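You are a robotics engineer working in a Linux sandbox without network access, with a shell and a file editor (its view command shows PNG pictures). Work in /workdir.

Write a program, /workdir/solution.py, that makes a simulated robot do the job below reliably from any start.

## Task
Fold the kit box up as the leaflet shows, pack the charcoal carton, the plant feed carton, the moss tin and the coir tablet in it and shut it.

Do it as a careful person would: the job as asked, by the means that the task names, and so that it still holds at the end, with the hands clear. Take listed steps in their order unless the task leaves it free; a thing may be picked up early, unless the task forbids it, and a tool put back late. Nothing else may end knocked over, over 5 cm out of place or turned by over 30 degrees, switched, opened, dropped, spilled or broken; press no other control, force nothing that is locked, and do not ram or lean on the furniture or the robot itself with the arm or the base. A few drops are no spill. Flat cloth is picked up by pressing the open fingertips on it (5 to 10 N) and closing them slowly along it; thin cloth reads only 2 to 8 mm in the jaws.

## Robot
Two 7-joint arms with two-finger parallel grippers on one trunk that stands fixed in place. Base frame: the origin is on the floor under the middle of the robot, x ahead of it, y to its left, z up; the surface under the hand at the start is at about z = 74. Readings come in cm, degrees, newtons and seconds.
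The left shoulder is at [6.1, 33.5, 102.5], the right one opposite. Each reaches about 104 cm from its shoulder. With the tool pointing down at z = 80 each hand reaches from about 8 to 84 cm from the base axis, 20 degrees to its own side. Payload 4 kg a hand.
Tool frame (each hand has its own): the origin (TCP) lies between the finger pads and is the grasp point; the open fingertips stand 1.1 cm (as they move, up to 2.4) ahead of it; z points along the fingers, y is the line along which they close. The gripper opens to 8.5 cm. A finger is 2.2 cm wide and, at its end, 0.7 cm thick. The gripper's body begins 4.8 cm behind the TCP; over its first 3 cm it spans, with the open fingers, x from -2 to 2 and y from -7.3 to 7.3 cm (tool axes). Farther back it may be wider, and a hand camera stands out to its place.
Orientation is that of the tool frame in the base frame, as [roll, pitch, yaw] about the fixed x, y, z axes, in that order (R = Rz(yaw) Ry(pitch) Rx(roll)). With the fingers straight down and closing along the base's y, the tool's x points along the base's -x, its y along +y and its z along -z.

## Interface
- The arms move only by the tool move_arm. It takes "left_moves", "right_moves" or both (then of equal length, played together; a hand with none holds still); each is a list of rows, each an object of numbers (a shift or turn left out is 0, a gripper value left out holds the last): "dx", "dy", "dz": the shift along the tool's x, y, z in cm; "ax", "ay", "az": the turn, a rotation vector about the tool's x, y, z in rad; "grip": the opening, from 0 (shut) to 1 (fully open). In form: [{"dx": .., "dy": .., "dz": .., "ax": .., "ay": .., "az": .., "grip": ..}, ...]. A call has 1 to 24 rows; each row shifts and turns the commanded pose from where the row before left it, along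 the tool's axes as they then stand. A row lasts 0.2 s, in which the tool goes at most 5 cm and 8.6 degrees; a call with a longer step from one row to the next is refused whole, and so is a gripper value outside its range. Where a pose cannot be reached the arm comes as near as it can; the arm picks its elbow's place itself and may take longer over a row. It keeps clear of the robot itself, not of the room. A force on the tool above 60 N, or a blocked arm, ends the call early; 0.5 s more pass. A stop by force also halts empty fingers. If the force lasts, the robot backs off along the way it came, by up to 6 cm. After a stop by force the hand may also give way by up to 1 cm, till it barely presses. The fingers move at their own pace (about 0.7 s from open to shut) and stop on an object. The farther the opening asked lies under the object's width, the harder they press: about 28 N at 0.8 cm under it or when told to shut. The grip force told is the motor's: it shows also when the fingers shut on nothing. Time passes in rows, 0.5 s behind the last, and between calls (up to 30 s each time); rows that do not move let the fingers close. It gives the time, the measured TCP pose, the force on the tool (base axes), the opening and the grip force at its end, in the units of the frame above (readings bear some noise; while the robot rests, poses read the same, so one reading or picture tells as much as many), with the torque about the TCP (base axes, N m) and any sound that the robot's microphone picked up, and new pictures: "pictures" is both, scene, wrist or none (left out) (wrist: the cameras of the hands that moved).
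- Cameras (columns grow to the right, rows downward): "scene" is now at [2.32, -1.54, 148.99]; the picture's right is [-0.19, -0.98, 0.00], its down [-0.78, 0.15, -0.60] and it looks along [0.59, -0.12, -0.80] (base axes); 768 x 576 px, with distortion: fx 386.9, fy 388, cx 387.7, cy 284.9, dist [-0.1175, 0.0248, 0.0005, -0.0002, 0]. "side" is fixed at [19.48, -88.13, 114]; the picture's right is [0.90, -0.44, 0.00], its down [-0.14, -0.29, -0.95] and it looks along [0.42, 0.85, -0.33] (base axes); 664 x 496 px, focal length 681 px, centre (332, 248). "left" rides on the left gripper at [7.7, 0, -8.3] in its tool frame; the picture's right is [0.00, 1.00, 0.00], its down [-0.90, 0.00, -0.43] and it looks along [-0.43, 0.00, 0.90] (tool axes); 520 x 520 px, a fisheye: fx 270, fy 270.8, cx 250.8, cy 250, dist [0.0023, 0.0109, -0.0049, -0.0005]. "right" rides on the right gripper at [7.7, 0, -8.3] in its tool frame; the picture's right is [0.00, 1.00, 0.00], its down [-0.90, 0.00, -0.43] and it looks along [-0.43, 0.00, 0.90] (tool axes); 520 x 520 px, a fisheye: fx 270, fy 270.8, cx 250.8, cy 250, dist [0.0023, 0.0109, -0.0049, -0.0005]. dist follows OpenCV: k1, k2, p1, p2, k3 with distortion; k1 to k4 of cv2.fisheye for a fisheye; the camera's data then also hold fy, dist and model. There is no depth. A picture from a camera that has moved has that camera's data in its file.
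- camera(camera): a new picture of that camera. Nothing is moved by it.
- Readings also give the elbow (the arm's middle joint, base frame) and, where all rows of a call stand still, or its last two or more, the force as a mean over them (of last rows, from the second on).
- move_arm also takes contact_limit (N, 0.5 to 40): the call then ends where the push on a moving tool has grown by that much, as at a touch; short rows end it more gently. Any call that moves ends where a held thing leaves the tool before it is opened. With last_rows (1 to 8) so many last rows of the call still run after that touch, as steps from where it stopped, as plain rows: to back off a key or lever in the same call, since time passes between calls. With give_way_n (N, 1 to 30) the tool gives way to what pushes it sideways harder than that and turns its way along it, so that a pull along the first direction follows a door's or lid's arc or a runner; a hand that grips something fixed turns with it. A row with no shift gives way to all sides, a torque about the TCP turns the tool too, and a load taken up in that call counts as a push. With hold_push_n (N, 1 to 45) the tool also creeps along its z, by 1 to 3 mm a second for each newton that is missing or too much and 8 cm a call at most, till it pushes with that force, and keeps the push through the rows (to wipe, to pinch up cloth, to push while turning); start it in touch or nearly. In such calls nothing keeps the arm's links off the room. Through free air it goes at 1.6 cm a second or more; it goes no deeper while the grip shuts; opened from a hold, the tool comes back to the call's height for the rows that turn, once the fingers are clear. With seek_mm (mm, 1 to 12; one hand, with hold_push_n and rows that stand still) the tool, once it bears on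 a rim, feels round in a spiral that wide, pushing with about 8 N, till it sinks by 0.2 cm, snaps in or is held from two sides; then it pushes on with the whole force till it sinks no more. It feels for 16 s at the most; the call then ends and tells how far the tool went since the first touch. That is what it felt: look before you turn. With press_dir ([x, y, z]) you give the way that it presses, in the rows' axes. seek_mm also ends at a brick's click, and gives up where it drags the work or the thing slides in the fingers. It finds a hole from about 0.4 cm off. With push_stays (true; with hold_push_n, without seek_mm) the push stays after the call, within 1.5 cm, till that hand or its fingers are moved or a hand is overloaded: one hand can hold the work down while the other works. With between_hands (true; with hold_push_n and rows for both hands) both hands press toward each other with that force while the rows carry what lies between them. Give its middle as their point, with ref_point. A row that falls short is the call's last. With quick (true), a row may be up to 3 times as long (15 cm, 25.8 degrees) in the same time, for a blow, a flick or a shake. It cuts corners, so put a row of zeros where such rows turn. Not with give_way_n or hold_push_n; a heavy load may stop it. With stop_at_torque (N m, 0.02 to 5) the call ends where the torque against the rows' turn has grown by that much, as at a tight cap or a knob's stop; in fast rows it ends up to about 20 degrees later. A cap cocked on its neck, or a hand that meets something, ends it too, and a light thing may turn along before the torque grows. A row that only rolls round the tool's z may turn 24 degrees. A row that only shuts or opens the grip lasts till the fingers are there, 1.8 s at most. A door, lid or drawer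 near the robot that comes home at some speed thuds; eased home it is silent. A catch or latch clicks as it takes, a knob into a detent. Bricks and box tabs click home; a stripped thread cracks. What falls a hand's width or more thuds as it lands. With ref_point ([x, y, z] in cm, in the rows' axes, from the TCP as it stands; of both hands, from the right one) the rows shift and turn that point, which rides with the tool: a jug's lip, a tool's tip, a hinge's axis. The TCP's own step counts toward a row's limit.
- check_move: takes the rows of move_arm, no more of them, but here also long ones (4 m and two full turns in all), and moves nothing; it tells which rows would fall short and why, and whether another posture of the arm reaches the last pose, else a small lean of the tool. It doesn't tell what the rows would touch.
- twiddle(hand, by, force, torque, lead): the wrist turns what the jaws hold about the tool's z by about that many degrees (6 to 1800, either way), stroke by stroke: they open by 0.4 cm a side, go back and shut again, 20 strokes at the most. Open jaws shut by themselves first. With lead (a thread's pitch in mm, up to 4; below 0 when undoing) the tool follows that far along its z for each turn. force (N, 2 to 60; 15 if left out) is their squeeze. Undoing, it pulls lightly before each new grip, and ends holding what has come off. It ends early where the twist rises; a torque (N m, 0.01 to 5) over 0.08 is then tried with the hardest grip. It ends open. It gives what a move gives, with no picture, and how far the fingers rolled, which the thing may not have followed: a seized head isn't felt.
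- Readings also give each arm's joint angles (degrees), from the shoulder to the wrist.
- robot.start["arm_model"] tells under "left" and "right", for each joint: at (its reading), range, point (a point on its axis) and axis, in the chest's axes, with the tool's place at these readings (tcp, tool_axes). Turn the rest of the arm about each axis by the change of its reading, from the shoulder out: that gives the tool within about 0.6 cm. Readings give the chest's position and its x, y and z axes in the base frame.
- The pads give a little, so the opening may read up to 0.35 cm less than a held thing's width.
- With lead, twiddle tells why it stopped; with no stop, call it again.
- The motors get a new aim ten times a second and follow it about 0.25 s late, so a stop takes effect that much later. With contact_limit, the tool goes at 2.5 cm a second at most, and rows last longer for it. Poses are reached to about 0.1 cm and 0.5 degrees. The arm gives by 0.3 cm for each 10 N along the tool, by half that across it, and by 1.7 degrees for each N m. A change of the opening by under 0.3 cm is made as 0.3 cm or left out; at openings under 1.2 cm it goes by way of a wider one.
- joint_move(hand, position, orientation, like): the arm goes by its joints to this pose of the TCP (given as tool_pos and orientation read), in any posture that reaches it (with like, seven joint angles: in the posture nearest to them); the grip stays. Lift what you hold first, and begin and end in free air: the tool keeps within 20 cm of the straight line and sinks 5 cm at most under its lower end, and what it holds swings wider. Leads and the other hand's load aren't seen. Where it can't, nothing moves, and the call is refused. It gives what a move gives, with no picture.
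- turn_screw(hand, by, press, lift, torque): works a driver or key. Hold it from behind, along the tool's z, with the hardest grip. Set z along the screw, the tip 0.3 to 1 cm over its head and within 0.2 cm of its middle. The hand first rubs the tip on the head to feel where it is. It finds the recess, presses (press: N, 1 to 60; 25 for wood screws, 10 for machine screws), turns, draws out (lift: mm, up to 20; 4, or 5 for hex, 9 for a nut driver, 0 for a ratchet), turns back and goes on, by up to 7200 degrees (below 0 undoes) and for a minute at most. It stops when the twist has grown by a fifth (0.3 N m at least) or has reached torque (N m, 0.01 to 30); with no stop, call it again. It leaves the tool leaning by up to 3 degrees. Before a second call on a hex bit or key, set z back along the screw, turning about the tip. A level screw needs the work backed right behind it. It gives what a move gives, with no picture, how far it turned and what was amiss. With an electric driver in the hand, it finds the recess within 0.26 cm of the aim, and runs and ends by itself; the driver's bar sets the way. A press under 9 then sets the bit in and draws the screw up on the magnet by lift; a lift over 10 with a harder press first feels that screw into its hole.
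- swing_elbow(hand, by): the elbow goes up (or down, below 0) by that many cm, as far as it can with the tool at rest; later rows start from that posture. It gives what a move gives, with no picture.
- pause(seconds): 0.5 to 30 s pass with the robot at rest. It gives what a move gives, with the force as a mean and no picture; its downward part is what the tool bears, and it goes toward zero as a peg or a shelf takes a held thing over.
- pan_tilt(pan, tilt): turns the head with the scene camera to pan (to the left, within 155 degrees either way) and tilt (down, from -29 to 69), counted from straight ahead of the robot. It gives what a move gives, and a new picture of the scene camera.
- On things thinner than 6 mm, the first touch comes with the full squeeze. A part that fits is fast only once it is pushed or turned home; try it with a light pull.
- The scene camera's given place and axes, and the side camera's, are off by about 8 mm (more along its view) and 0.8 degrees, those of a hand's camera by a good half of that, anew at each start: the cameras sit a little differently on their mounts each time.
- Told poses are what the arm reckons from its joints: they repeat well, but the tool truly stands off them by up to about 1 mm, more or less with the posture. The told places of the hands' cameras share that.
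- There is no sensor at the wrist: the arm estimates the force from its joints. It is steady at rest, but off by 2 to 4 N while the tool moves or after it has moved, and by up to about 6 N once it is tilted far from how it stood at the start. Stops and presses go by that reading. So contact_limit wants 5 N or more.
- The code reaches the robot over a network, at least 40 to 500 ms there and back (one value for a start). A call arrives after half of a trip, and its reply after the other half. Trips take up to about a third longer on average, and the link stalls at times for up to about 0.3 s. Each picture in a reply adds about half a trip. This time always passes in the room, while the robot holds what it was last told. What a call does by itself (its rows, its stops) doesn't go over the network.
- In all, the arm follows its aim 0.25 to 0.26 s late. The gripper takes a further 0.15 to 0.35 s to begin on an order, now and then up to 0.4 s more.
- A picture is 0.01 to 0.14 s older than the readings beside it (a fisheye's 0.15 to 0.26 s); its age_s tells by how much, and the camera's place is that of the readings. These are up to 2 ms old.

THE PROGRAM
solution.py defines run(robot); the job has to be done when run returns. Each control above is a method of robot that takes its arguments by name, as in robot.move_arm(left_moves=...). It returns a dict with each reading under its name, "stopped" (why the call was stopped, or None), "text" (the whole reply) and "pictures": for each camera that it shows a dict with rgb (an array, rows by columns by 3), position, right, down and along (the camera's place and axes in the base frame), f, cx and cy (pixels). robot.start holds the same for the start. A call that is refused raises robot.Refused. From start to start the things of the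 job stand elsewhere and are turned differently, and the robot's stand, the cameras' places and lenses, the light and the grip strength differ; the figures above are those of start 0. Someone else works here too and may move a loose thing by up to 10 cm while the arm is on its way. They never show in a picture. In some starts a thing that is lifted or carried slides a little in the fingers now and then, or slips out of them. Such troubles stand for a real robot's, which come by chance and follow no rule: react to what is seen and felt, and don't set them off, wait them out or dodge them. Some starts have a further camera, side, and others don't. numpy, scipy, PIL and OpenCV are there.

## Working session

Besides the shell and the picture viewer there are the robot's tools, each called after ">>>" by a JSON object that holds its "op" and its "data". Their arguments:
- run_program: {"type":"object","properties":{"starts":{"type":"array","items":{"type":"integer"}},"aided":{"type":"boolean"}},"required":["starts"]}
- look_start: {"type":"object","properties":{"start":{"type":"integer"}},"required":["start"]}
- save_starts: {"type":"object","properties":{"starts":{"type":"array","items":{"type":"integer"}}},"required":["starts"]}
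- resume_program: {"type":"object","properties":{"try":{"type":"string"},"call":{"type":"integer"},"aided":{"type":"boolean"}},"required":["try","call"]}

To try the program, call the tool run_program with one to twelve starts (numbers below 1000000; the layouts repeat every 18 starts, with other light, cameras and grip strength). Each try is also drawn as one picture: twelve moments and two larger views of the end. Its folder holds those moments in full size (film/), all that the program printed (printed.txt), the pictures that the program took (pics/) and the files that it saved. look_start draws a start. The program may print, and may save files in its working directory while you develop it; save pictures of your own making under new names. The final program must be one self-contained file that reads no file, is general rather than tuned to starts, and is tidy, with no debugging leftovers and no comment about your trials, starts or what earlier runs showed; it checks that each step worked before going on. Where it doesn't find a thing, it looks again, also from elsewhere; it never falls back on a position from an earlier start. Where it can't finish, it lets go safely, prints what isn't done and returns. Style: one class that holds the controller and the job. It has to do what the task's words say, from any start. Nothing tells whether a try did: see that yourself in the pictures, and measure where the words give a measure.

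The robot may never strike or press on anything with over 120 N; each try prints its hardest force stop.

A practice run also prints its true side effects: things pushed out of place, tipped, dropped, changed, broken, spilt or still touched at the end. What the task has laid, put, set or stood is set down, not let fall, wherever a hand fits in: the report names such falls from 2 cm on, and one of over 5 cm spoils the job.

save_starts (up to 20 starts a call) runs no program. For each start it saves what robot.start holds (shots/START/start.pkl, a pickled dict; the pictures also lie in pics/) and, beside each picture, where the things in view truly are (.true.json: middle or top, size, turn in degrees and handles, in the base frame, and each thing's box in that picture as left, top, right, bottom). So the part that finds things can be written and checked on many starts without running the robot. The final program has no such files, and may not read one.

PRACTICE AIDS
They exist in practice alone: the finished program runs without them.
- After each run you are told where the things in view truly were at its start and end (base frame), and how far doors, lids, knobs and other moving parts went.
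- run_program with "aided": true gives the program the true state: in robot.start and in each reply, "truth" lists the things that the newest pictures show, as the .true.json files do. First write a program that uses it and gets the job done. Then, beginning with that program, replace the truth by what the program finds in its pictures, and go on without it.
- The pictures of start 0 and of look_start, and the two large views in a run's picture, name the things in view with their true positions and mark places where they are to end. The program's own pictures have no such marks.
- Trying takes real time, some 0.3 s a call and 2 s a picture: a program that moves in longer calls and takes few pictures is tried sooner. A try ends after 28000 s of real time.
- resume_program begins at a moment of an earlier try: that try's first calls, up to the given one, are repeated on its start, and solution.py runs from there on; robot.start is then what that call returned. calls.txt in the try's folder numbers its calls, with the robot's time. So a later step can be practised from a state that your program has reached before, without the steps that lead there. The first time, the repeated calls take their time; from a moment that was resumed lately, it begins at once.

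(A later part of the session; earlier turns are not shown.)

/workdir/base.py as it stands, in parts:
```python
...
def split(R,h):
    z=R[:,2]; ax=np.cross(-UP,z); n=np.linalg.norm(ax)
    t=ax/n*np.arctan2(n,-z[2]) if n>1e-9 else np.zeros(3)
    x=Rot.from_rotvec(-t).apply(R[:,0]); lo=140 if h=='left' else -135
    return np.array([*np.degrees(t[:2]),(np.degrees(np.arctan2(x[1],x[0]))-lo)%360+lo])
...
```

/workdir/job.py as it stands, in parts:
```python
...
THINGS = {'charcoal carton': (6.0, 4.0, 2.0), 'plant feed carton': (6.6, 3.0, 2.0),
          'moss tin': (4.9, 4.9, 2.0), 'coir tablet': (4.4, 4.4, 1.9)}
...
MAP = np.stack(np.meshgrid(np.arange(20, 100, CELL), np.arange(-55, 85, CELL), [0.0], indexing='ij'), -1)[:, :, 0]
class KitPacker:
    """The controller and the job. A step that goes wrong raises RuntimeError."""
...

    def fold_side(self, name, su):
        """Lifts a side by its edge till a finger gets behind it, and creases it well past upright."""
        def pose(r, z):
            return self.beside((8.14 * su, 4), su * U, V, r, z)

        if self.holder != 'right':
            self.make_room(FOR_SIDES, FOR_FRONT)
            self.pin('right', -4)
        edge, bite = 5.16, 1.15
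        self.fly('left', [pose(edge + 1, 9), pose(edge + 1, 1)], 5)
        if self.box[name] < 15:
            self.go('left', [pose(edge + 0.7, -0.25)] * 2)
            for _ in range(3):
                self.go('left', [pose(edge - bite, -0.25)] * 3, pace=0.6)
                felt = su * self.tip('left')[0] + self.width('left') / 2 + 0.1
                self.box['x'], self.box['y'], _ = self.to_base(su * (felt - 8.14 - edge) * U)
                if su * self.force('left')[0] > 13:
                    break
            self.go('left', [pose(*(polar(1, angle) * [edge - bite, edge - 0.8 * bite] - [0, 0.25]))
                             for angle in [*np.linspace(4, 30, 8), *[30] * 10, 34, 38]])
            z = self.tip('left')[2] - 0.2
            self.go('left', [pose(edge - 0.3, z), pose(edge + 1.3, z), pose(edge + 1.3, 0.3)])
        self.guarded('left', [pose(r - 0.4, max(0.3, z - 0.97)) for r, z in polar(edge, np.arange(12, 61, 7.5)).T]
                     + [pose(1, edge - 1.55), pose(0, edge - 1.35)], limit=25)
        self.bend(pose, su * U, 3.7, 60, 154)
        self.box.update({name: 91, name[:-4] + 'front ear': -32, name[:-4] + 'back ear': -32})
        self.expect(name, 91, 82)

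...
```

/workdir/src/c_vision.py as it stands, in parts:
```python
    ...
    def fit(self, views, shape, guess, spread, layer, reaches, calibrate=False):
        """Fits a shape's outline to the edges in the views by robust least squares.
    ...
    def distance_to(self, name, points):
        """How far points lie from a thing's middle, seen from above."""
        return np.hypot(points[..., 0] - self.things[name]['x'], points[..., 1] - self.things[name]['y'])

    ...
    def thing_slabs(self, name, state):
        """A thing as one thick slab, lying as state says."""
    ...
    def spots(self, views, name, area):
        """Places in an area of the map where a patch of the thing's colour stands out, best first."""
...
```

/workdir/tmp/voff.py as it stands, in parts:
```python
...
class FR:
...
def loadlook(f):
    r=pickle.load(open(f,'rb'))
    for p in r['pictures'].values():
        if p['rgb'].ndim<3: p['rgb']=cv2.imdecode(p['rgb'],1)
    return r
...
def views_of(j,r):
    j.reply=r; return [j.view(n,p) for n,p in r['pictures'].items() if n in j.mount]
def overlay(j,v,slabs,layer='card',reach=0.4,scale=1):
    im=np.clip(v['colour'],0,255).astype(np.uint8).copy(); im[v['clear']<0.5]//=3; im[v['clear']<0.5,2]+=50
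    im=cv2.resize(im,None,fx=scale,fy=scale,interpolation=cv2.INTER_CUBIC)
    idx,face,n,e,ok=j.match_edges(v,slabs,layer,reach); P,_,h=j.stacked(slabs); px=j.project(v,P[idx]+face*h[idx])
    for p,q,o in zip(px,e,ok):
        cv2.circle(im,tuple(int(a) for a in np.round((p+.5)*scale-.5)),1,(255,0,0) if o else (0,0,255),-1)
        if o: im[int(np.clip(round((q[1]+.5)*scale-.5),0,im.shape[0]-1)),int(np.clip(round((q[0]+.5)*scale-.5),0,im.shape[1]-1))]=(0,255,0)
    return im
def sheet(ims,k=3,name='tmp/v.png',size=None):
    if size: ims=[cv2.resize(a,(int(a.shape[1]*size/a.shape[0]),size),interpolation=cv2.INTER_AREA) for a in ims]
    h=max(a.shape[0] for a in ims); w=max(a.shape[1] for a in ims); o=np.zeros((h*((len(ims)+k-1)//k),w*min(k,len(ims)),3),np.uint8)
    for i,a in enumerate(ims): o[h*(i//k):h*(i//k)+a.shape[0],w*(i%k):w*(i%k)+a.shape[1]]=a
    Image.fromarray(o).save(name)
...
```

```bash
cd /workdir && ./lg 031_start43 'pack the char' 260 130 | grep -E 'THING|!!!!|=====|STOP|SEEN' | cut -c1-130 | sed -n 5,34p; echo; ./lg 031_start40 'pack the char' 260 130 | grep -E 'THING|!!!!|=====|STOP' | sed -n 4,9p;  ./lg 031_start36 'pack the char' 260 130 | grep -E 'THING|!!!!|=====|STOP' | sed -n 5,10p
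```

```text
      THING charcoal carton (44.7,-13.6,110) sure 0.68 true (44.6, -13.7, 75.0, -70.0, 0)
#345 714s put Fl[1,1,-2] R[-3.74,-17.33,5.64] w3.2 e14.44 j6=49 Fr[0,-1,0] STOP stopped in row 7 (right hand): the held thing left
!!!!! pack the charcoal carton RuntimeError('the charcoal carton is not in the hand') 
      SEEN 0.94 (48.50,15.01,0.8) BW=30 FBE=86 FFE=90 FS=90 FW=94 FLAP=69 FW=91 IW=88 NBE=84 NFE=90 NS=90 NW=92 WT=92 err [(0.1), 
      SEEN 0.93 (48.49,15.02,0.8) BW=30 FBE=86 FFE=90 FS=90 FW=94 FLAP=69 FW=91 IW=88 NBE=84 NFE=90 NS=90 NW=92 WT=92 err [(0.1), 
      THING charcoal carton (44.9,-4.9,104) sure 0.77 true (44.8, -5.0, 75.0, -76.0, 0)
      THING charcoal carton (44.9,-4.9,104) sure 0.94 true (44.8, -5.0, 75.0, -76.0, 0)
      THING charcoal carton (45.0,-4.9,104) sure 0.70 true (44.8, -5.0, 75.0, -76.0, 0)
#367 750s put Fl[0,1,-2] R[-3.27,-3.14,7.16] w3.1 e0.18 j6=63 Fr[-1,0,-1] STOP stopped in row 12 (right hand): the held thing left
!!!!! pack the charcoal carton RuntimeError('the charcoal carton is not in the hand') 
      SEEN 0.93 (48.49,14.99,0.8) BW=30 FBE=86 FFE=90 FS=90 FW=94 FLAP=69 FW=91 IW=88 NBE=84 NFE=90 NS=90 NW=92 WT=92 err [(0.1), 
      SEEN 0.92 (48.51,15.01,0.9) BW=30 FBE=86 FFE=90 FS=90 FW=94 FLAP=69 FW=91 IW=88 NBE=84 NFE=90 NS=90 NW=92 WT=92 err [(0.1), 
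      THING charcoal carton (45.6,14.5,88) sure 0.94 true (45.5, 14.1, 75.3, 87.0, 180)
===== pack the plant feed carton call 380 t=767
      SEEN 0.92 (48.51,15.01,0.9) BW=30 FBE=86 FFE=90 FS=90 FW=94 FLAP=69 FW=91 IW=88 NBE=84 NFE=90 NS=90 NW=92 WT=92 err [(0.1), 
      THING plant feed carton (56.2,-7.9,60) sure 0.94 true (56.0, -7.9, 75.0, -120.0, 0)
      THING plant feed carton (56.2,-7.9,60) sure 0.94 true (56.0, -7.9, 75.0, -120.0, 0)
      THING plant feed carton (56.1,-7.9,60) sure 0.93 true (56.0, -7.9, 75.0, -120.0, 0)
      THING plant feed carton (76.1,4.4,76) sure 0.62 true (52.5, 18.4, 75.3, -89.0, 0)
!!!!! pack the plant feed carton RuntimeError('the plant feed carton does not lie in the box') 
      SEEN 0.94 (48.68,15.04,0.7) BW=30 FBE=86 FFE=90 FS=90 FW=94 FLAP=69 FW=91 IW=88 NBE=84 NFE=90 NS=90 NW=92 WT=92 err [(0.1), 
      SEEN 0.93 (48.70,15.04,0.6) BW=30 FBE=86 FFE=90 FS=90 FW=94 FLAP=69 FW=91 IW=88 NBE=84 NFE=90 NS=90 NW=92 WT=92 err [(0.1), 
      THING plant feed carton None true (52.5, 18.4, 75.3, -89.0, 0)
      THING plant feed carton (52.9,18.9,89) sure 0.65 true (52.5, 18.4, 75.3, -89.0, 0)
===== pack the moss tin call 414 t=822
      SEEN 0.94 (48.69,15.03,0.7) BW=30 FBE=86 FFE=90 FS=90 FW=94 FLAP=69 FW=91 IW=88 NBE=84 NFE=90 NS=90 NW=92 WT=92 err [(0.1), 
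      THING moss tin (62.1,-15.0,0) sure 0.83 true (61.9, -15.0, 75.0, 27.0, 0)
      THING moss tin (62.1,-15.0,0) sure 0.83 true (61.9, -15.0, 75.0, 27.0, 0)
      THING moss tin (62.1,-15.1,0) sure 0.85 true (61.9, -15.0, 75.0, 27.0, 0)
      THING moss tin (51.9,12.2,0) sure 0.72 true (51.8, 12.2, 75.3, 58.0, 0)

      THING charcoal carton (66.3,-16.1,-3) sure 0.77 true (66.3, -16.1, 75.0, 176.0, 0)
!!!!! pack the charcoal carton RuntimeError('the charcoal carton is not in the hand') 
      THING charcoal carton (75.3,-18.9,-5) sure 0.74 true (75.3, -19.0, 75.0, 175.0, 0)
      THING charcoal carton (75.3,-18.9,-5) sure 0.73 true (75.3, -19.0, 75.0, 175.0, 0)
      THING charcoal carton (75.3,-19.0,-5) sure 0.78 true (75.3, -19.0, 75.0, 175.0, 0)
      THING charcoal carton (54.1,5.0,93) sure 0.76 true (54.1, 5.0, 75.3, -87.0, 0)
#313 702s put Fl[-2,-1,-1] R[0.47,-15.08,6.79] w3.0 e12.69 j6=54 Fr[1,0,0] STOP stopped in row 10 (right hand): the held thing lef
!!!!! pack the charcoal carton RuntimeError('the charcoal carton is not in the hand') 
      THING charcoal carton (55.3,-10.8,57) sure 0.92 true (55.3, -10.9, 75.0, 57.0, 0)
      THING charcoal carton (55.4,-10.8,57) sure 0.92 true (55.3, -10.9, 75.0, 57.0, 0)
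      THING charcoal carton (55.3,-10.9,57) sure 0.75 true (55.3, -10.9, 75.0, 57.0, 0)
      THING charcoal carton (50.3,3.5,93) sure 0.84 true (50.3, 3.5, 75.3, 92.0, 0)
```

```bash
cd /workdir && cat > tmp/t8.py <<'EOF'
exec(open('tmp/voff.py').read())
ims=[]
for s in (38,52,37,43):
    L=open(f'runs/031_start{s}/log.txt').read().split('\n')
    k=[i for i,l in enumerate(L) if 'THING charcoal' in l and any('pick:' in x and 'find' not in x for x in L[i-2:i])][0]
    n=[int(re.match(r'#(\d+)',l).group(1)) for l in L[:k] if l.startswith('#')][-1]
    r=loadlook(f'runs/031_start{s}/look_{n:04d}.pkl'); r0=loadlook(f'runs/031_start{s}/look_0000.pkl')
    j=KitPacker(FR(r0)); vars(j).update(r['job']); vs=views_of(j,r)
    name='charcoal carton'; st=j.things[name]
    v=[v for v in vs if v['name']=='right'][0]
    ims.append(overlay(j,v,j.thing_slabs(name,st),name,0.4,1)[100:400,100:400])
    ims.append(np.dstack([np.clip((v[name]+8)*70,0,255).astype(np.uint8)]*3)[100:400,100:400])
    print(s,n,[v['name'] for v in vs],j.fit(vs,lambda s:j.thing_slabs(name,s),st,{'x':1,'y':1,'yaw':5},name,(.7,.4))[1].tolist(), j.spots(vs,name,j.distance_to(name,MAP)<3))
sheet(ims,4)
EOF
python3 tmp/t8.py
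```

```text
38 359 ['scene', 'right'] [[19, 19], [17, 44]] [array([42.        , -9.41666667])]
52 356 ['scene', 'right'] [[30, 31], [12, 44]] [array([64.    , -5.9375])]
37 280 ['scene', 'right'] [[34, 34], [14, 44]] [array([66.63333333, -9.6       ])]
43 340 ['scene', 'right'] [[30, 30], [29, 44]] [array([ 44.11111111, -11.97222222])]
```

View /workdir/tmp/v.png

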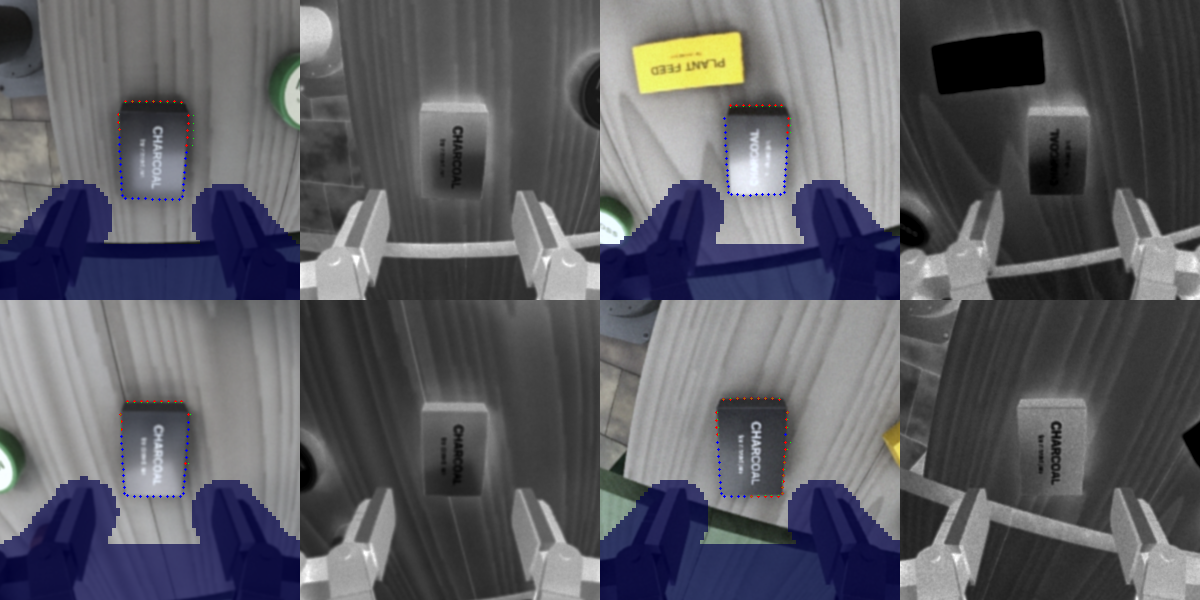

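```bash
cd /workdir && cat > tmp/t8.py <<'EOF'
exec(open('tmp/voff.py').read())
ims=[]
s=43
L=open(f'runs/031_start{s}/log.txt').read().split('\n')
ks=[i for i,l in enumerate(L) if 'THING plant' in l and 'true (52.5' in l]
for k in ks[:3:2]:
    n=[int(re.match(r'#(\d+)',l).group(1)) for l in L[:k] if l.startswith('#')][-1]
    r=loadlook(f'runs/031_start{s}/look_{n:04d}.pkl'); r0=loadlook(f'runs/031_start{s}/look_0000.pkl')
    j=KitPacker(FR(r0)); vars(j).update(r['job']); vs=views_of(j,r)
    name='plant feed carton'; st={'x':52.5,'y':18.4,'yaw':91,'foot':.27,'size':THINGS[name]}
    v=[v for v in vs if v['name']=='right'][0]
    ims.append(overlay(j,v,j.thing_slabs(name,st),name,0.4,1)[:380,60:460])
    ims.append(np.dstack([np.clip((v[name])*200,0,255).astype(np.uint8)]*3)[:380,60:460])
    print(s,n,[v['name'] for v in vs],j.fit(vs,lambda s:j.thing_slabs(name,s),st,{'x':1,'y':1,'yaw':5},name,(.7,.4))[1].tolist(), j.spots(vs,name,j.distance_to(name,MAP)<30), j.white)
sheet(ims,4,size=300)
EOF
python3 tmp/t8.py
```

```text
43 402 ['scene', 'right'] [[37, 44], [43, 44]] [array([52.54, 18.5 ]), array([75.4,  4.7]), array([64.94117647, -4.70588235])] {'scene': array([1.0461271 , 1.        , 0.90240973], dtype=float32), 'right': array([1.0377012, 1.       , 0.9356234], dtype=float32), 'left': array([1.054921 , 1.       , 0.9201312], dtype=float32)}
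43 414 ['scene', 'right'] [[44, 44], [13, 23]] [array([52.5       , 18.72413793]), array([84.80882353, 25.35294118]), array([75.39285714,  3.82142857])] {'scene': array([1.0461271 , 1.        , 0.90240973], dtype=float32), 'right': array([1.0377012, 1.       , 0.9356234], dtype=float32), 'left': array([1.054921 , 1.       , 0.9201312], dtype=float32)}
```

View /workdir/tmp/v.png

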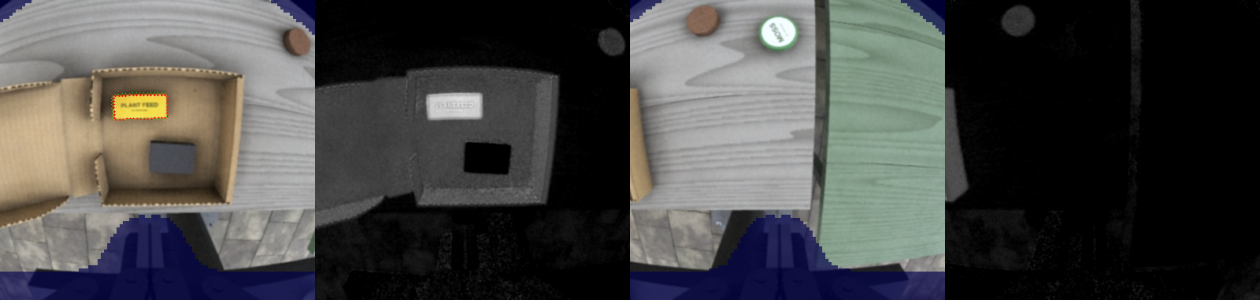

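```bash
cd /workdir && for s in 43 49; do echo == $s; ./lg 031_start$s 'fold the far side' 60 140 | sed -n '1,/!!!!!/p' | tail -7; done; for s in 52 36 40; do echo == $s; ./lg 031_start$s 'fold the near side' 160 140 | sed -n '1,/!!!!!/p' | grep -A1 -E 'fold_side|PLAN' | grep -v '^--' | awk '/^#/{printf "%s", $0; next} /true/{print " ", $2,$3,$4,$5,$6; next} {print}' | sed -E 's/ fold_side//; s/ j6=[0-9]+//' | grep -v '^  (' ; done
```

```text
== 43
#26 60s fold_side L[11.53,3.98,0.21] w5.0 e0.25 j6=66 Fl[0,2,4] Fr[1,1,34]
      true (55.80,25.00,-1.0) NFE=-38 NS=93
#27 62s fold_side L[10.26,4.17,0.33] w5.2 e0.67 j6=63 Fl[12,3,0] Fr[1,0,36]
      true (55.40,25.00,0.0) NFE=-38 NS=93
#28 63s fold_side L[10.49,4.16,0.19] w5.0 e0.84 j6=62 Fl[-1,0,0] Fr[-2,1,1] STOP stopped in row 3 (right hand): the force on the tool passed
      true (55.20,24.90,0.0) NBE=-38 NFE=-38 NS=93
!!!!! fold the far side RuntimeError('stopped in row 3 (right hand): the force on the tool passed its limit at 60 N ') 
== 49
#33 81s fold_side L[11.57,4.05,0.22] w5.0 e0.27 j6=75 Fl[0,2,4] Fr[-1,2,35]
      true (58.10,15.60,-1.0) NFE=-38 NS=93
#34 83s fold_side L[10.4,4.15,0.29] w5.1 e0.77 j6=70 Fl[12,2,0] Fr[-2,0,37]
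      true (57.90,15.60,0.0) NFE=-38 NS=93
#35 84s fold_side L[10.46,4.24,0.2] w5.0 e0.82 j6=70 Fl[1,1,1] Fr[-2,1,2] STOP stopped in row 3 (right hand): the force on the tool passed i
      true (57.60,15.60,1.0) NFE=-38 NS=93
!!!!! fold the far side RuntimeError('stopped in row 3 (right hand): the force on the tool passed its limit at 60 N ') 
== 52
      PLAN [55.3 25.  38.7] -> [53.2 32.5  0. ] [] short [ 3.2 -1.2] edge 36.25
#5 14s withdraw L[-6.02,15.9,19.56] w0.0 e0.10 Fl[0,1,0] R[-10.01,-14.07,19.59] w0.0 e0.02 j6=88 Fr[0,-2,-1]      PLAN [53.3 32.   2.7] -> [53.3 32.   2.7] [] short [-1.2 -1.2] edge 36.25
#12 30s withdraw L[-6.1,16.07,19.61] w0.0 e0.13 Fl[0,0,0] R[-6.74,-14.61,19.67] w0.0 e0.18 j6=88 Fr[0,0,-1]#18 44s L[-11.69,3.92,1.22] w5.0 e0.14 j6=19 Fl[-1,-1,0] Fr[-1,-3,36]  (53.40,32.20,3.0)    
#19 45s L[-11.51,4.03,0.2] w5.0 e0.24 Fl[-1,0,6] Fr[-1,-2,36]  (53.40,32.20,3.0)    
#20 47s L[-10.57,4.01,0.13] w5.2 e0.86 Fl[-15,-1,11] Fr[0,-2,35]  (53.40,32.20,3.0)    
#21 52s L[-9.68,4.14,2.37] w5.1 e0.86 Fl[-14,4,1] Fr[2,-2,35]  (53.70,32.10,2.0) NS=26   
#22 53s L[-12.15,4.06,0.56] w5.0 e0.08 Fl[0,-1,0] Fr[2,-3,35]  (53.70,32.10,2.0) NS=7   
#23 57s L[-5.67,3.99,4.06] w5.0 e0.05 Fl[-1,0,0] Fr[1,-3,35]  (53.70,32.10,2.0) NS=8   
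== 36
      PLAN [55.4  6.9 21.9] -> [55.2  7.   0. ] [] short [-3.3 -3.2] edge 36.25
#5 13s withdraw L[-5.97,15.95,19.64] w0.0 e0.08 Fl[-1,-1,-1] R[-5.91,-13.96,19.55] w0.0 e0.12 j6=73 Fr[1,0,0]      PLAN [55.3  7.3  1.5] -> [55.3  7.3  1.5] [] short [-3.3 -3.3] edge 36.25
#12 27s withdraw L[-6.02,16.07,19.63] w0.0 e0.08 Fl[1,-1,0] R[-5.97,-14.02,19.56] w0.0 e0.05 j6=68 Fr[0,0,-1]#18 39s L[-11.9,3.91,1.23] w5.0 e0.12 j6=31 Fl[0,-1,0] Fr[3,-1,34]  (55.30,7.30,2.0)    
#19 40s L[-11.58,4.0,0.2] w5.2 e0.21 Fl[-4,0,4] Fr[3,-1,34]  (55.30,7.30,2.0)    
#20 43s L[-10.58,3.93,0.16] w5.4 e0.87 Fl[-15,-1,5] Fr[3,-1,34]  (55.30,7.30,2.0)    
#21 48s L[-9.73,4.1,2.37] w5.3 e0.92 Fl[-12,0,-1] Fr[5,0,33]  (55.50,7.30,1.0) NS=26   
#22 49s L[-12.17,4.0,0.54] w5.0 e0.06 Fl[0,-1,-1] Fr[5,0,33]  (55.50,7.30,1.0) NS=7   
#23 53s L[-5.74,4.07,4.08] w5.0 e0.13 Fl[-1,-1,-1] Fr[5,0,33]  (55.50,7.30,1.0) NS=7   
== 40
      PLAN [57.5  9.9 17.2] -> [58.2 10.   0. ] [] short [-0.4 -1.2] edge 41.25
#5 12s withdraw L[-5.94,16.04,19.59] w0.0 e0.07 Fl[0,2,0] R[-5.99,-13.95,19.59] w0.0 e0.06 j6=77 Fr[2,1,0]      PLAN [58.3 10.2  1.2] -> [58.3 10.2  1.2] [] short [-1.3 -1.3] edge 41.25
#12 25s withdraw L[-6.07,16.01,19.58] w0.0 e0.06 Fl[2,1,2] R[-6.01,-14.07,19.6] w0.0 e0.07 j6=74 Fr[0,2,-2]#18 38s L[-11.88,4.15,1.09] w5.0 e0.19 j6=27 Fl[1,0,0] Fr[1,0,35]  (58.30,10.30,1.0)    
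#19 38s L[-11.59,4.01,0.22] w5.0 e0.25 Fl[-1,1,6] Fr[1,0,35]  (58.30,10.30,1.0)    
#20 40s L[-10.51,3.89,0.16] w5.2 e0.82 Fl[-10,1,8] Fr[1,1,34]  (58.30,10.20,1.0)    
#21 42s L[-10.58,3.89,0.16] w5.2 e0.89 Fl[-11,1,6] Fr[1,1,34]  (58.30,10.20,1.0)    
#22 43s L[-10.58,3.9,0.16] w5.2 e0.89 Fl[-11,1,6] Fr[2,1,34]  (58.30,10.20,1.0)    
#23 47s L[-9.72,4.07,2.41] w5.2 e0.89 Fl[-11,1,0] Fr[3,1,33]  (58.60,10.20,0.0) NS=26   
#24 48s L[-12.15,3.89,0.61] w5.0 e0.15 Fl[1,2,1] Fr[3,1,34]  (58.60,10.20,0.0) NS=7   
#25 52s L[-6.68,3.96,5.12] w6.1 e1.30 Fl[1,2,1] Fr[3,1,33] STOP stopped in row 12 (left hand): the force on the tool changed  (58.60,10.20,0.0) NS=38   
```

```bash
cd /workdir && cat > lg3 <<'EOF'
#!/bin/bash
# lg3 RUN_START 'section' regex [lines]: one line per call with the truth appended
./lg $1 "$2" 400 170 | sed -n '1,/!!!!!/p' | awk '/^#/{if(p)print p; p=$0; next} /^      true/{p=p " | " substr($0,12); next} {if(p)print p; p=""; print} END{if(p)print p}' | sed -E 's/ j6=[0-9]+//g; s/ [0-9]+s / /; s/STOP stopped in row ([0-9]+) \(([lr])[a-z]+ hand\): (.{24})[^|]*/STOP\1\2 \3/' | grep -E "${3:-.}" | sed -E "s/ (${DROP:-xx})=-?[0-9]+//g" | head -${4:-30}
EOF
chmod +x lg3; export DROP='FBE|FFE|NBE|NFE|NS|FS'; for s in 52 48; do ./lg3 031_start$s 'raise the front' 'raise_front'; done | sed -E 's/ raise_front Fl[^ ]+//'; ./lg3 031_start36 'roll the' 'roll_in' | sed -E 's/ roll_inner_wall Fl[^ ]+//'
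```

```text
#172 R[-6.31,-18.01,1.21] w5.0 e0.04 Fr[2,0,0] | (48.40,21.80,0.0)
#173 R[-6.09,-18.12,0.21] w5.0 e0.17 Fr[0,-1,4] | (48.40,21.80,0.0)
#174 R[-4.99,-18.01,0.2] w5.1 e1.07 Fr[-10,-4,4] | (48.40,21.80,0.0)
#175 R[-3.55,-17.46,3.58] w5.0 e2.48 Fr[2,0,-1] | (48.60,21.80,1.0)
#176 R[0.75,-15.79,6.38] w5.0 e6.79 Fr[2,0,-1] | (48.60,21.80,1.0)
#177 R[-2.19,-17.48,3.52] w5.0 e6.83 Fr[3,0,0] | (48.60,21.80,1.0)
#178 R[-2.24,-17.43,9.53] w5.0 e0.06 Fr[1,-1,0] | (48.60,21.80,1.0)
#179 R[-1.07,-18.91,4.43] w5.0 e0.06 Fr[1,-3,2] | (48.60,21.80,1.0)
#180 R[-1.02,-16.76,2.01] w5.0 e0.05 Fr[2,-3,1] | (48.60,21.80,1.0)
#181 R[-0.92,-6.66,10.52] w5.0 e0.11 Fr[1,-3,1] | (48.60,21.80,1.0)
#182 Fr[1,-3,1] | (48.60,21.80,1.0)
#183 R[-0.97,-20.68,6.8] w5.0 e0.04 Fr[1,-3,2] | (48.60,21.80,1.0)
#113 R[-6.31,-18.05,1.27] w5.0 e0.06 Fr[-1,0,1] | (59.50,8.70,5.0)
#114 R[-5.91,-18.04,0.17] w5.0 e0.15 Fr[-1,0,5] | (59.50,8.70,5.0)
#115 R[-5.0,-18.04,0.11] w5.1 e1.05 Fr[-10,0,6] | (59.50,8.70,5.0)
#116 R[-4.43,-17.64,3.11] w5.0 e1.70 Fr[-9,0,-2] | (59.70,8.80,6.0) FW=16 IW=2 WT=4
#117 R[-1.96,-15.82,6.35] w5.0 e4.08 Fr[0,-1,2] | (59.70,8.80,6.0) FW=2
#118 R[-4.92,-17.47,3.5] w5.0 e4.10 Fr[1,1,2] | (59.70,8.80,6.0) FW=2
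#119 R[-4.99,-17.48,9.48] w5.0 e0.08 Fr[0,1,0] | (59.70,8.80,6.0) FW=2
#120 R[-0.99,-18.92,4.34] w5.0 e0.09 Fr[0,0,1] | (59.70,8.80,6.0) FW=2
#121 R[-0.94,-17.26,2.01] w5.0 e0.44 Fr[-1,-7,3] | (59.70,8.80,6.0) FW=3
#122 R[-1.01,-6.64,10.58] w5.0 e0.04 Fr[0,-2,0] | (59.70,8.80,6.0) FW=5
#123 Fr[0,-1,0] | (59.70,8.80,6.0) FW=5
#124 R[-1.0,-20.63,6.81] w5.0 e0.06 Fr[-2,2,1] | (59.70,8.80,6.0) FW=5
#154 R[-1.05,-21.47,4.1] w5.5 e0.13 Fr[3,-3,0] | (54.50,6.60,3.0) FW=41
#155 R[-0.97,-6.96,4.07] w5.6 e0.18 Fr[2,-5,3] | (54.50,6.60,3.0) FW=90 IW=21 WT=60
#156 R[-0.94,-6.78,3.59] w5.0 e0.15 Fr[2,-1,3] | (54.50,6.60,3.0) FW=90 IW=20 WT=75
#157 R[-0.97,-6.98,3.11] w4.3 e0.10 Fr[3,1,4] | (54.50,6.60,3.0) FW=88 IW=20 WT=91
#158 R[-0.96,-7.08,2.8] w3.7 e0.22 Fr[2,-1,4] | (54.50,6.60,3.0) FW=88 IW=26 WT=97
#159 R[-0.95,-7.41,2.56] w2.9 e0.27 Fr[2,0,0] STOP1r the held thing left the | (54.50,6.60,3.0) FW=88 IW=42 WT=97
#160 R[-0.95,-7.42,2.55] w2.9 e0.26 Fr[1,0,4] | (54.50,6.60,3.0) FW=88 IW=42 WT=97
#161 R[-0.97,-7.81,2.32] w2.1 e0.26 Fr[1,1,4] | (54.50,6.60,3.0) FW=89 IW=59 WT=97
#162 R[-1.05,-7.44,2.36] w3.1 e0.09 Fr[-1,1,3] | (54.50,6.60,3.0) FW=88 IW=47 WT=96
#163 R[-0.86,-7.66,0.76] w3.1 e0.28 Fr[2,-1,4] | (54.50,6.60,3.0) FW=89 IW=60 WT=97
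#164 R[-0.9,-7.54,0.62] w2.6 e0.19 Fr[3,2,1] | (54.50,6.60,3.0) FW=89 IW=64 WT=96
#165 R[-0.92,-7.74,0.65] w2.2 e0.27 Fr[2,4,3] | (54.40,6.60,3.0) FW=89 IW=78 WT=86
#166 R[-0.92,-7.92,0.68] w1.9 e0.40 Fr[4,6,3] | (54.40,6.60,3.0) FW=89 IW=90 WT=78
#167 R[-0.92,-7.95,0.68] w1.8 e0.37 Fr[4,6,2] | (54.40,6.60,3.0) FW=89 IW=92 WT=77
```

```bash
cd /workdir && export DROP='FBE|FFE|NBE|NFE|NS|FS'; ./lg 031_start36 'roll the' 100 170 | awk '/^#/{if(p)print p; p=$0; next} /^      true/{p=p " | " substr($0,12); next} {if(p)print p; p=""; print}' | sed -E "s/ j6=[0-9]+//; s/ Fl[^ ]+//; s/ ($DROP)=-?[0-9]+//g; s/ roll_inner_wall//; s/STOP stopped.*tool[^|]*/STOP /; s/\([0-9.,-]+\)//" | sed -n '18,48p' | grep -v -E 'withdraw|look|pin |SEEN|PLAN|lean_on|seat'; for s in 46 39; do echo; ./lg3 031_start$s 'roll the' 'roll_in' | sed -E 's/ roll_inner_wall Fl[^ ]+//; s/\([0-9.,-]+\)//' | sed -n 8,15p; done
```

```text
#167 396s R[-0.92,-7.95,0.68] w1.8 e0.37 Fr[4,6,2] |  FW=89 IW=92 WT=77
!!!!! roll the inner wall RuntimeError('the right hand missed the card') 
#168 399s let_go R[-0.9,-7.98,0.77] w3.3 e0.04 Fr[1,0,0] |  FW=90 IW=107 WT=70
#169 400s let_go R[-0.95,-8.33,7.52] w3.3 e0.38 Fr[0,-1,1] |  FW=90 IW=107 WT=70
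#170 402s let_go L[-0.95,3.4,4.04] w0.0 e2.35 Fr[0,-1,1] |  FW=90 IW=107 WT=70
#184 431s R[-0.98,-21.58,3.9] w5.5 e0.16 Fr[3,-2,0] |  FW=90 IW=107 WT=70
#185 436s R[-0.97,-6.81,3.93] w5.5 e0.02 Fr[2,-2,2] |  FW=90 IW=107 WT=70
#186 437s R[-0.97,-6.87,3.44] w5.0 e0.03 Fr[3,-1,1] |  FW=90 IW=107 WT=70
#187 438s R[-0.92,-6.99,3.01] w4.3 e0.07 Fr[1,-2,0] |  FW=90 IW=106 WT=70
#188 440s R[-0.94,-7.17,2.58] w3.5 e0.08 Fr[2,-1,0] |  FW=90 IW=106 WT=70
#189 441s R[-0.99,-7.48,2.33] w2.7 e0.07 Fr[1,0,1] |  FW=90 IW=106 WT=70
#190 442s R[-0.92,-7.94,2.1] w1.9 e0.08 Fr[1,0,1] |  FW=90 IW=106 WT=70
#191 444s R[-0.93,-7.45,2.25] w3.0 e0.10 Fr[1,1,0] |  FW=90 IW=106 WT=70
#192 445s R[-0.95,-7.54,0.49] w3.0 e0.13 Fr[1,-1,-1] |  FW=90 IW=106 WT=70
#193 446s R[-0.93,-7.69,0.5] w2.2 e0.08 Fr[0,2,1] |  FW=90 IW=106 WT=70

#167 R[-1.09,-7.48,2.34] w3.0 e0.10 Fr[-1,2,-2] |  FW=88 IW=51 WT=94
#168 R[-0.98,-7.56,0.62] w3.0 e0.06 Fr[0,3,-1] |  FW=89 IW=61 WT=97
#169 R[-1.01,-7.58,0.52] w2.5 e0.10 Fr[-1,3,-1] |  FW=89 IW=69 WT=92
#170 R[-1.02,-7.86,0.56] w1.9 e0.13 Fr[-1,3,0] |  FW=89 IW=90 WT=79
#171 R[-1.01,-8.29,0.6] w1.1 e0.10 Fr[0,3,0] |  FW=90 IW=108 WT=70
#172 R[-1.0,-8.38,0.6] w0.9 e0.13 Fr[0,2,2] |  FW=90 IW=109 WT=71
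#173 R[-0.99,-8.39,0.65] w3.0 e0.11 Fr[1,2,-3] |  FW=90 IW=103 WT=76
#174 R[-1.09,-8.39,7.97] w3.0 e0.14 Fr[-1,1,-2] |  FW=90 IW=102 WT=77

#146 R[-0.97,-7.86,2.4] w2.0 e0.33 Fr[-1,0,6] |  FW=89 IW=61 WT=97
#147 R[-1.06,-7.49,2.35] w3.0 e0.07 Fr[-1,0,3] |  FW=88 IW=48 WT=96
#148 R[-0.86,-7.52,0.7] w3.0 e0.18 Fr[0,-2,3] |  FW=89 IW=60 WT=97
#149 R[-0.96,-7.58,0.6] w2.6 e0.13 Fr[2,2,2] |  FW=89 IW=64 WT=96
#150 R[-0.96,-7.79,0.61] w2.2 e0.20 Fr[0,1,4] |  FW=89 IW=81 WT=84
#151 R[-0.95,-8.07,0.65] w1.6 e0.26 Fr[1,3,3] |  FW=89 IW=99 WT=73
#152 R[-0.97,-8.42,0.66] w0.9 e0.20 Fr[0,-2,6] |  FW=90 IW=109 WT=71
#153 R[-1.0,-8.42,0.77] w3.0 e0.23 Fr[0,-1,1] |  FW=90 IW=101 WT=78
```

```bash
cd /workdir && for f in runs/031_*/log.txt; do echo -n "$(basename $(dirname $f)): "; grep SEEN $f | grep -E "'NW'.*'FW'|'LID'" | sed -E "s/.*SEEN ([0-9.]+).* (FW=[0-9]+) (FW=[0-9]+|FLAP=[0-9]+ FW=[0-9]+).* (LID=[0-9]+ )?.*(NW=[0-9]+).*(\{.*\}).*/\1 \2 \3 \5 \6/" | tr '\n' ';'; echo; done; grep -h SEEN runs/031_*/log.txt | awk '{print $2}' | sort | head -8 | tr '\n' ' '; export DROP='FBE|FFE|NBE|NFE|NS|FS|IW|WT'; ./lg3 031_start38 'crease the' 'bend|crease' | sed -E 's/ Fr[^ ]+//'
```

```text
031_start36: 0.87 FW=95 FW=121 NW=94 {'BW': -1, 'NW': 1, 'FW': 1};0.86 FW=95 FLAP=88 FW=121 NW=94 {'LID': -6};
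031_start37: 0.97 FW=97 FW=93 NW=95 {'BW': 0, 'NW': 2, 'FW': 3};
031_start38: 0.97 FW=79 FW=91 NW=93 {'BW': -1, 'NW': 1, 'FW': -1};0.97 FW=80 FW=91 NW=93 {'BW': -1, 'NW': 1, 'FW': 0};0.96 FW=93 FW=91 NW=93 {'BW': -1, 'NW': 1, 'FW': -1};
031_start39: 0.97 FW=96 FW=92 NW=95 {'BW': 0, 'NW': 2, 'FW': 2};0.93 FW=96 FLAP=88 FW=92 NW=95 {'LID': -6};
031_start40: 0.98 FW=95 FW=89 NW=94 {'BW': -1, 'NW': 2, 'FW': 0};0.96 FW=95 FLAP=88 FW=89 NW=94 {'LID': -4};
031_start41: 0.97 FW=95 FW=90 NW=94 {'BW': -1, 'NW': 1, 'FW': 1};0.95 FW=95 FLAP=88 FW=90 NW=94 {'LID': -6};
031_start43: 0.94 FW=94 FW=91 NW=92 {'BW': -1, 'NW': 2, 'FW': 1};0.93 FW=94 FLAP=88 FW=91 NW=92 {'LID': -6};
031_start46: 0.98 FW=95 FW=89 NW=95 {'BW': -1, 'NW': 2, 'FW': 0};0.97 FW=95 FLAP=88 FW=89 NW=95 {'LID': -6};
031_start48: 0.96 FW=95 FW=88 NW=95 {'BW': -1, 'NW': 2, 'FW': 0};0.97 FW=95 FLAP=88 FW=88 NW=95 {'LID': -6};
031_start49: 0.95 FW=95 FW=91 NW=93 {'BW': -1, 'NW': 2, 'FW': 1};0.84 FW=95 FLAP=88 FW=91 NW=93 {'LID': -5};
031_start52: 0.96 FW=94 FW=92 NW=94 {'BW': -1, 'NW': 2, 'FW': 1};
031_start81: 0.96 FW=96 FW=91 NW=95 {'BW': 0, 'NW': 2, 'FW': 2};0.95 FW=96 FLAP=88 FW=91 NW=95 {'LID': -5};
0.70 0.70 0.71 0.72 0.73 0.74 0.75 0.75 ===== crease the wings call 280 t=709
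#281 crease_wings Fl[0,0,-1] R[0.07,-8.35,1.02] w3.0 e0.05 | (48.70,15.90,-1.0) FW=90 NW=56
#287 crease_wings L[-0.03,32.03,19.6] w0.0 e0.05 Fl[-1,0,0] | (48.70,15.90,-1.0) FW=56 FW=90 NW=56
#288 crease_wings Fl[0,0,0] R[-0.09,14.13,8.59] w0.0 e0.11 | (48.70,15.90,-1.0) BW=32 FW=56 NW=56
#289 crease_wings Fl[0,0,0] R[-0.02,18.27,0.82] w0.0 e0.04 | (48.70,17.10,-1.0) tilt29 BW=30 FW=56 NW=56
#291 crease_wings L[-12.87,24.99,6.01] w0.0 e0.11 Fl[0,1,0] | (48.70,17.20,-1.0) tilt30 BW=30 FW=56 NW=56
#292 crease_wings L[-13.08,24.98,2.59] w0.0 e0.10 Fl[1,0,0] | (48.70,17.20,-1.0) tilt30 BW=30 FW=56 NW=56
#293 crease_wings L[-10.6,25.1,3.2] w0.0 e0.31 Fl[-3,0,4] | (48.70,17.20,-1.0) tilt30 BW=30 FW=56 NW=67
#294 bend L[-5.29,25.08,1.67] w0.0 e0.16 Fl[-2,0,3] | (48.70,17.20,-1.0) tilt30 BW=30 FW=56 NW=152
#295 bend L[-5.22,25.1,1.55] w0.0 e0.22 Fl[-1,1,4] | (48.70,17.20,-1.0) tilt30 BW=30 FW=56 NW=155
#296 bend Fl[0,1,3] | (48.70,17.20,-1.0) tilt30 BW=30 FW=56 NW=155
#297 bend L[-9.69,24.99,3.23] w0.0 e0.06 Fl[0,1,0] | (48.70,17.20,-1.0) tilt30 BW=30 FW=56 NW=92
#298 crease_wings L[-10.52,24.97,9.99] w0.0 e0.14 Fl[0,0,-1] | (48.70,17.20,-1.0) tilt30 BW=30 FW=56 NW=92
#299 crease_wings L[12.91,25.06,5.98] w0.0 e0.10 Fl[-1,1,0] | (48.80,17.20,-1.0) tilt30 BW=30 FW=56 NW=92
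#300 crease_wings L[12.94,25.08,2.52] w0.0 e0.12 Fl[0,-1,0] | (48.80,17.20,-1.0) tilt30 BW=30 FW=56 NW=92
#301 crease_wings L[10.61,25.08,3.29] w0.0 e0.37 Fl[3,1,4] | (48.80,17.20,-1.0) tilt30 BW=30 FW=68 NW=92
#302 bend L[5.32,25.03,1.71] w0.0 e0.18 Fl[3,0,3] | (48.80,17.20,-1.0) tilt30 BW=30 FW=153 NW=92
#303 bend L[5.2,25.04,1.47] w0.0 e0.19 Fl[2,0,4] | (48.80,17.20,-1.0) tilt30 BW=30 FW=157 NW=92
#304 bend Fl[2,0,4] | (48.80,17.20,-1.0) tilt30 BW=30 FW=158 NW=92
#305 bend L[9.75,25.02,3.67] w0.0 e0.39 Fl[1,0,6] | (48.80,17.20,-1.0) tilt30 BW=30 FW=79 NW=92
#306 crease_wings L[10.29,25.02,10.0] w0.0 e0.09 Fl[0,0,-1] | (48.80,17.20,-1.0) tilt30 BW=30 FW=80 NW=92
#307 crease_wings L[-6.11,41.98,19.59] w0.0 e0.12 Fl[-1,0,0] | (48.80,17.20,-1.0) tilt30 BW=30 FW=80 NW=92
#308 crease_wings Fl[-1,-1,0] R[-0.48,9.68,7.21] w0.0 e2.98 | (48.50,15.30,0.0) BW=32 FW=80 NW=92
!!!!! crease the wings RuntimeError('a wing did not stay square') 
```

```bash
cd /workdir && grep -H heard runs/031_*/log.txt | sed -E 's/runs.031_start//; s/.log.txt//; s/<run:[0-9]+//; s/ Fl.*\| heard/ heard/' | cut -c1-90 | head -50; grep -h -c . /dev/null; grep -h 'SEEN 0.7' runs/031_*/log.txt | head -3 | cut -c1-160
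```

```text
36:#200 459s roll_inner_wall:1067 heard: click,click
37:#165 373s roll_inner_wall:1061 heard: click,click
38:#216 543s roll_inner_wall:1067 heard: click,click
39:#156 359s roll_inner_wall:1067 heard: click,click
40:#183 405s roll_inner_wall:1067 heard: click,click
41:#167 385s roll_inner_wall:1067 heard: click,click
43:#223 460s roll_inner_wall:1067 heard: click,click | stops so far: 1,the hardest at 60 N
46:#176 391s roll_inner_wall:1067 heard: click,click
48:#204 527s roll_inner_wall:1067 heard: click,click
49:#169 412s roll_inner_wall:1061 heard: click,click | stops so far: 1,the hardest at 60 N
52:#230 544s roll_inner_wall:1061 heard: click,click
81:#173 378s roll_inner_wall:1067 heard: click,click
0
      SEEN 0.78 (53.71,29.06,-1.6) FBE=-32 FFE=-32 FS=93 NBE=-32 NFE=-32 NS=95 err [(-0.1), (-0.0), (0.4)] {} 0.1s
      SEEN 0.78 (53.70,29.06,-1.7) FBE=-32 FFE=-32 FS=93 NBE=-32 NFE=-32 NS=95 err [(-0.1), (-0.0), (0.3)] {} 0.1s
      SEEN 0.71 (48.57,21.93,-0.2) FBE=-32 FFE=-32 FS=93 NBE=-32 NFE=-32 NS=95 err [(-0.1), (-0.1), (-0.2)] {} 0.1s
```

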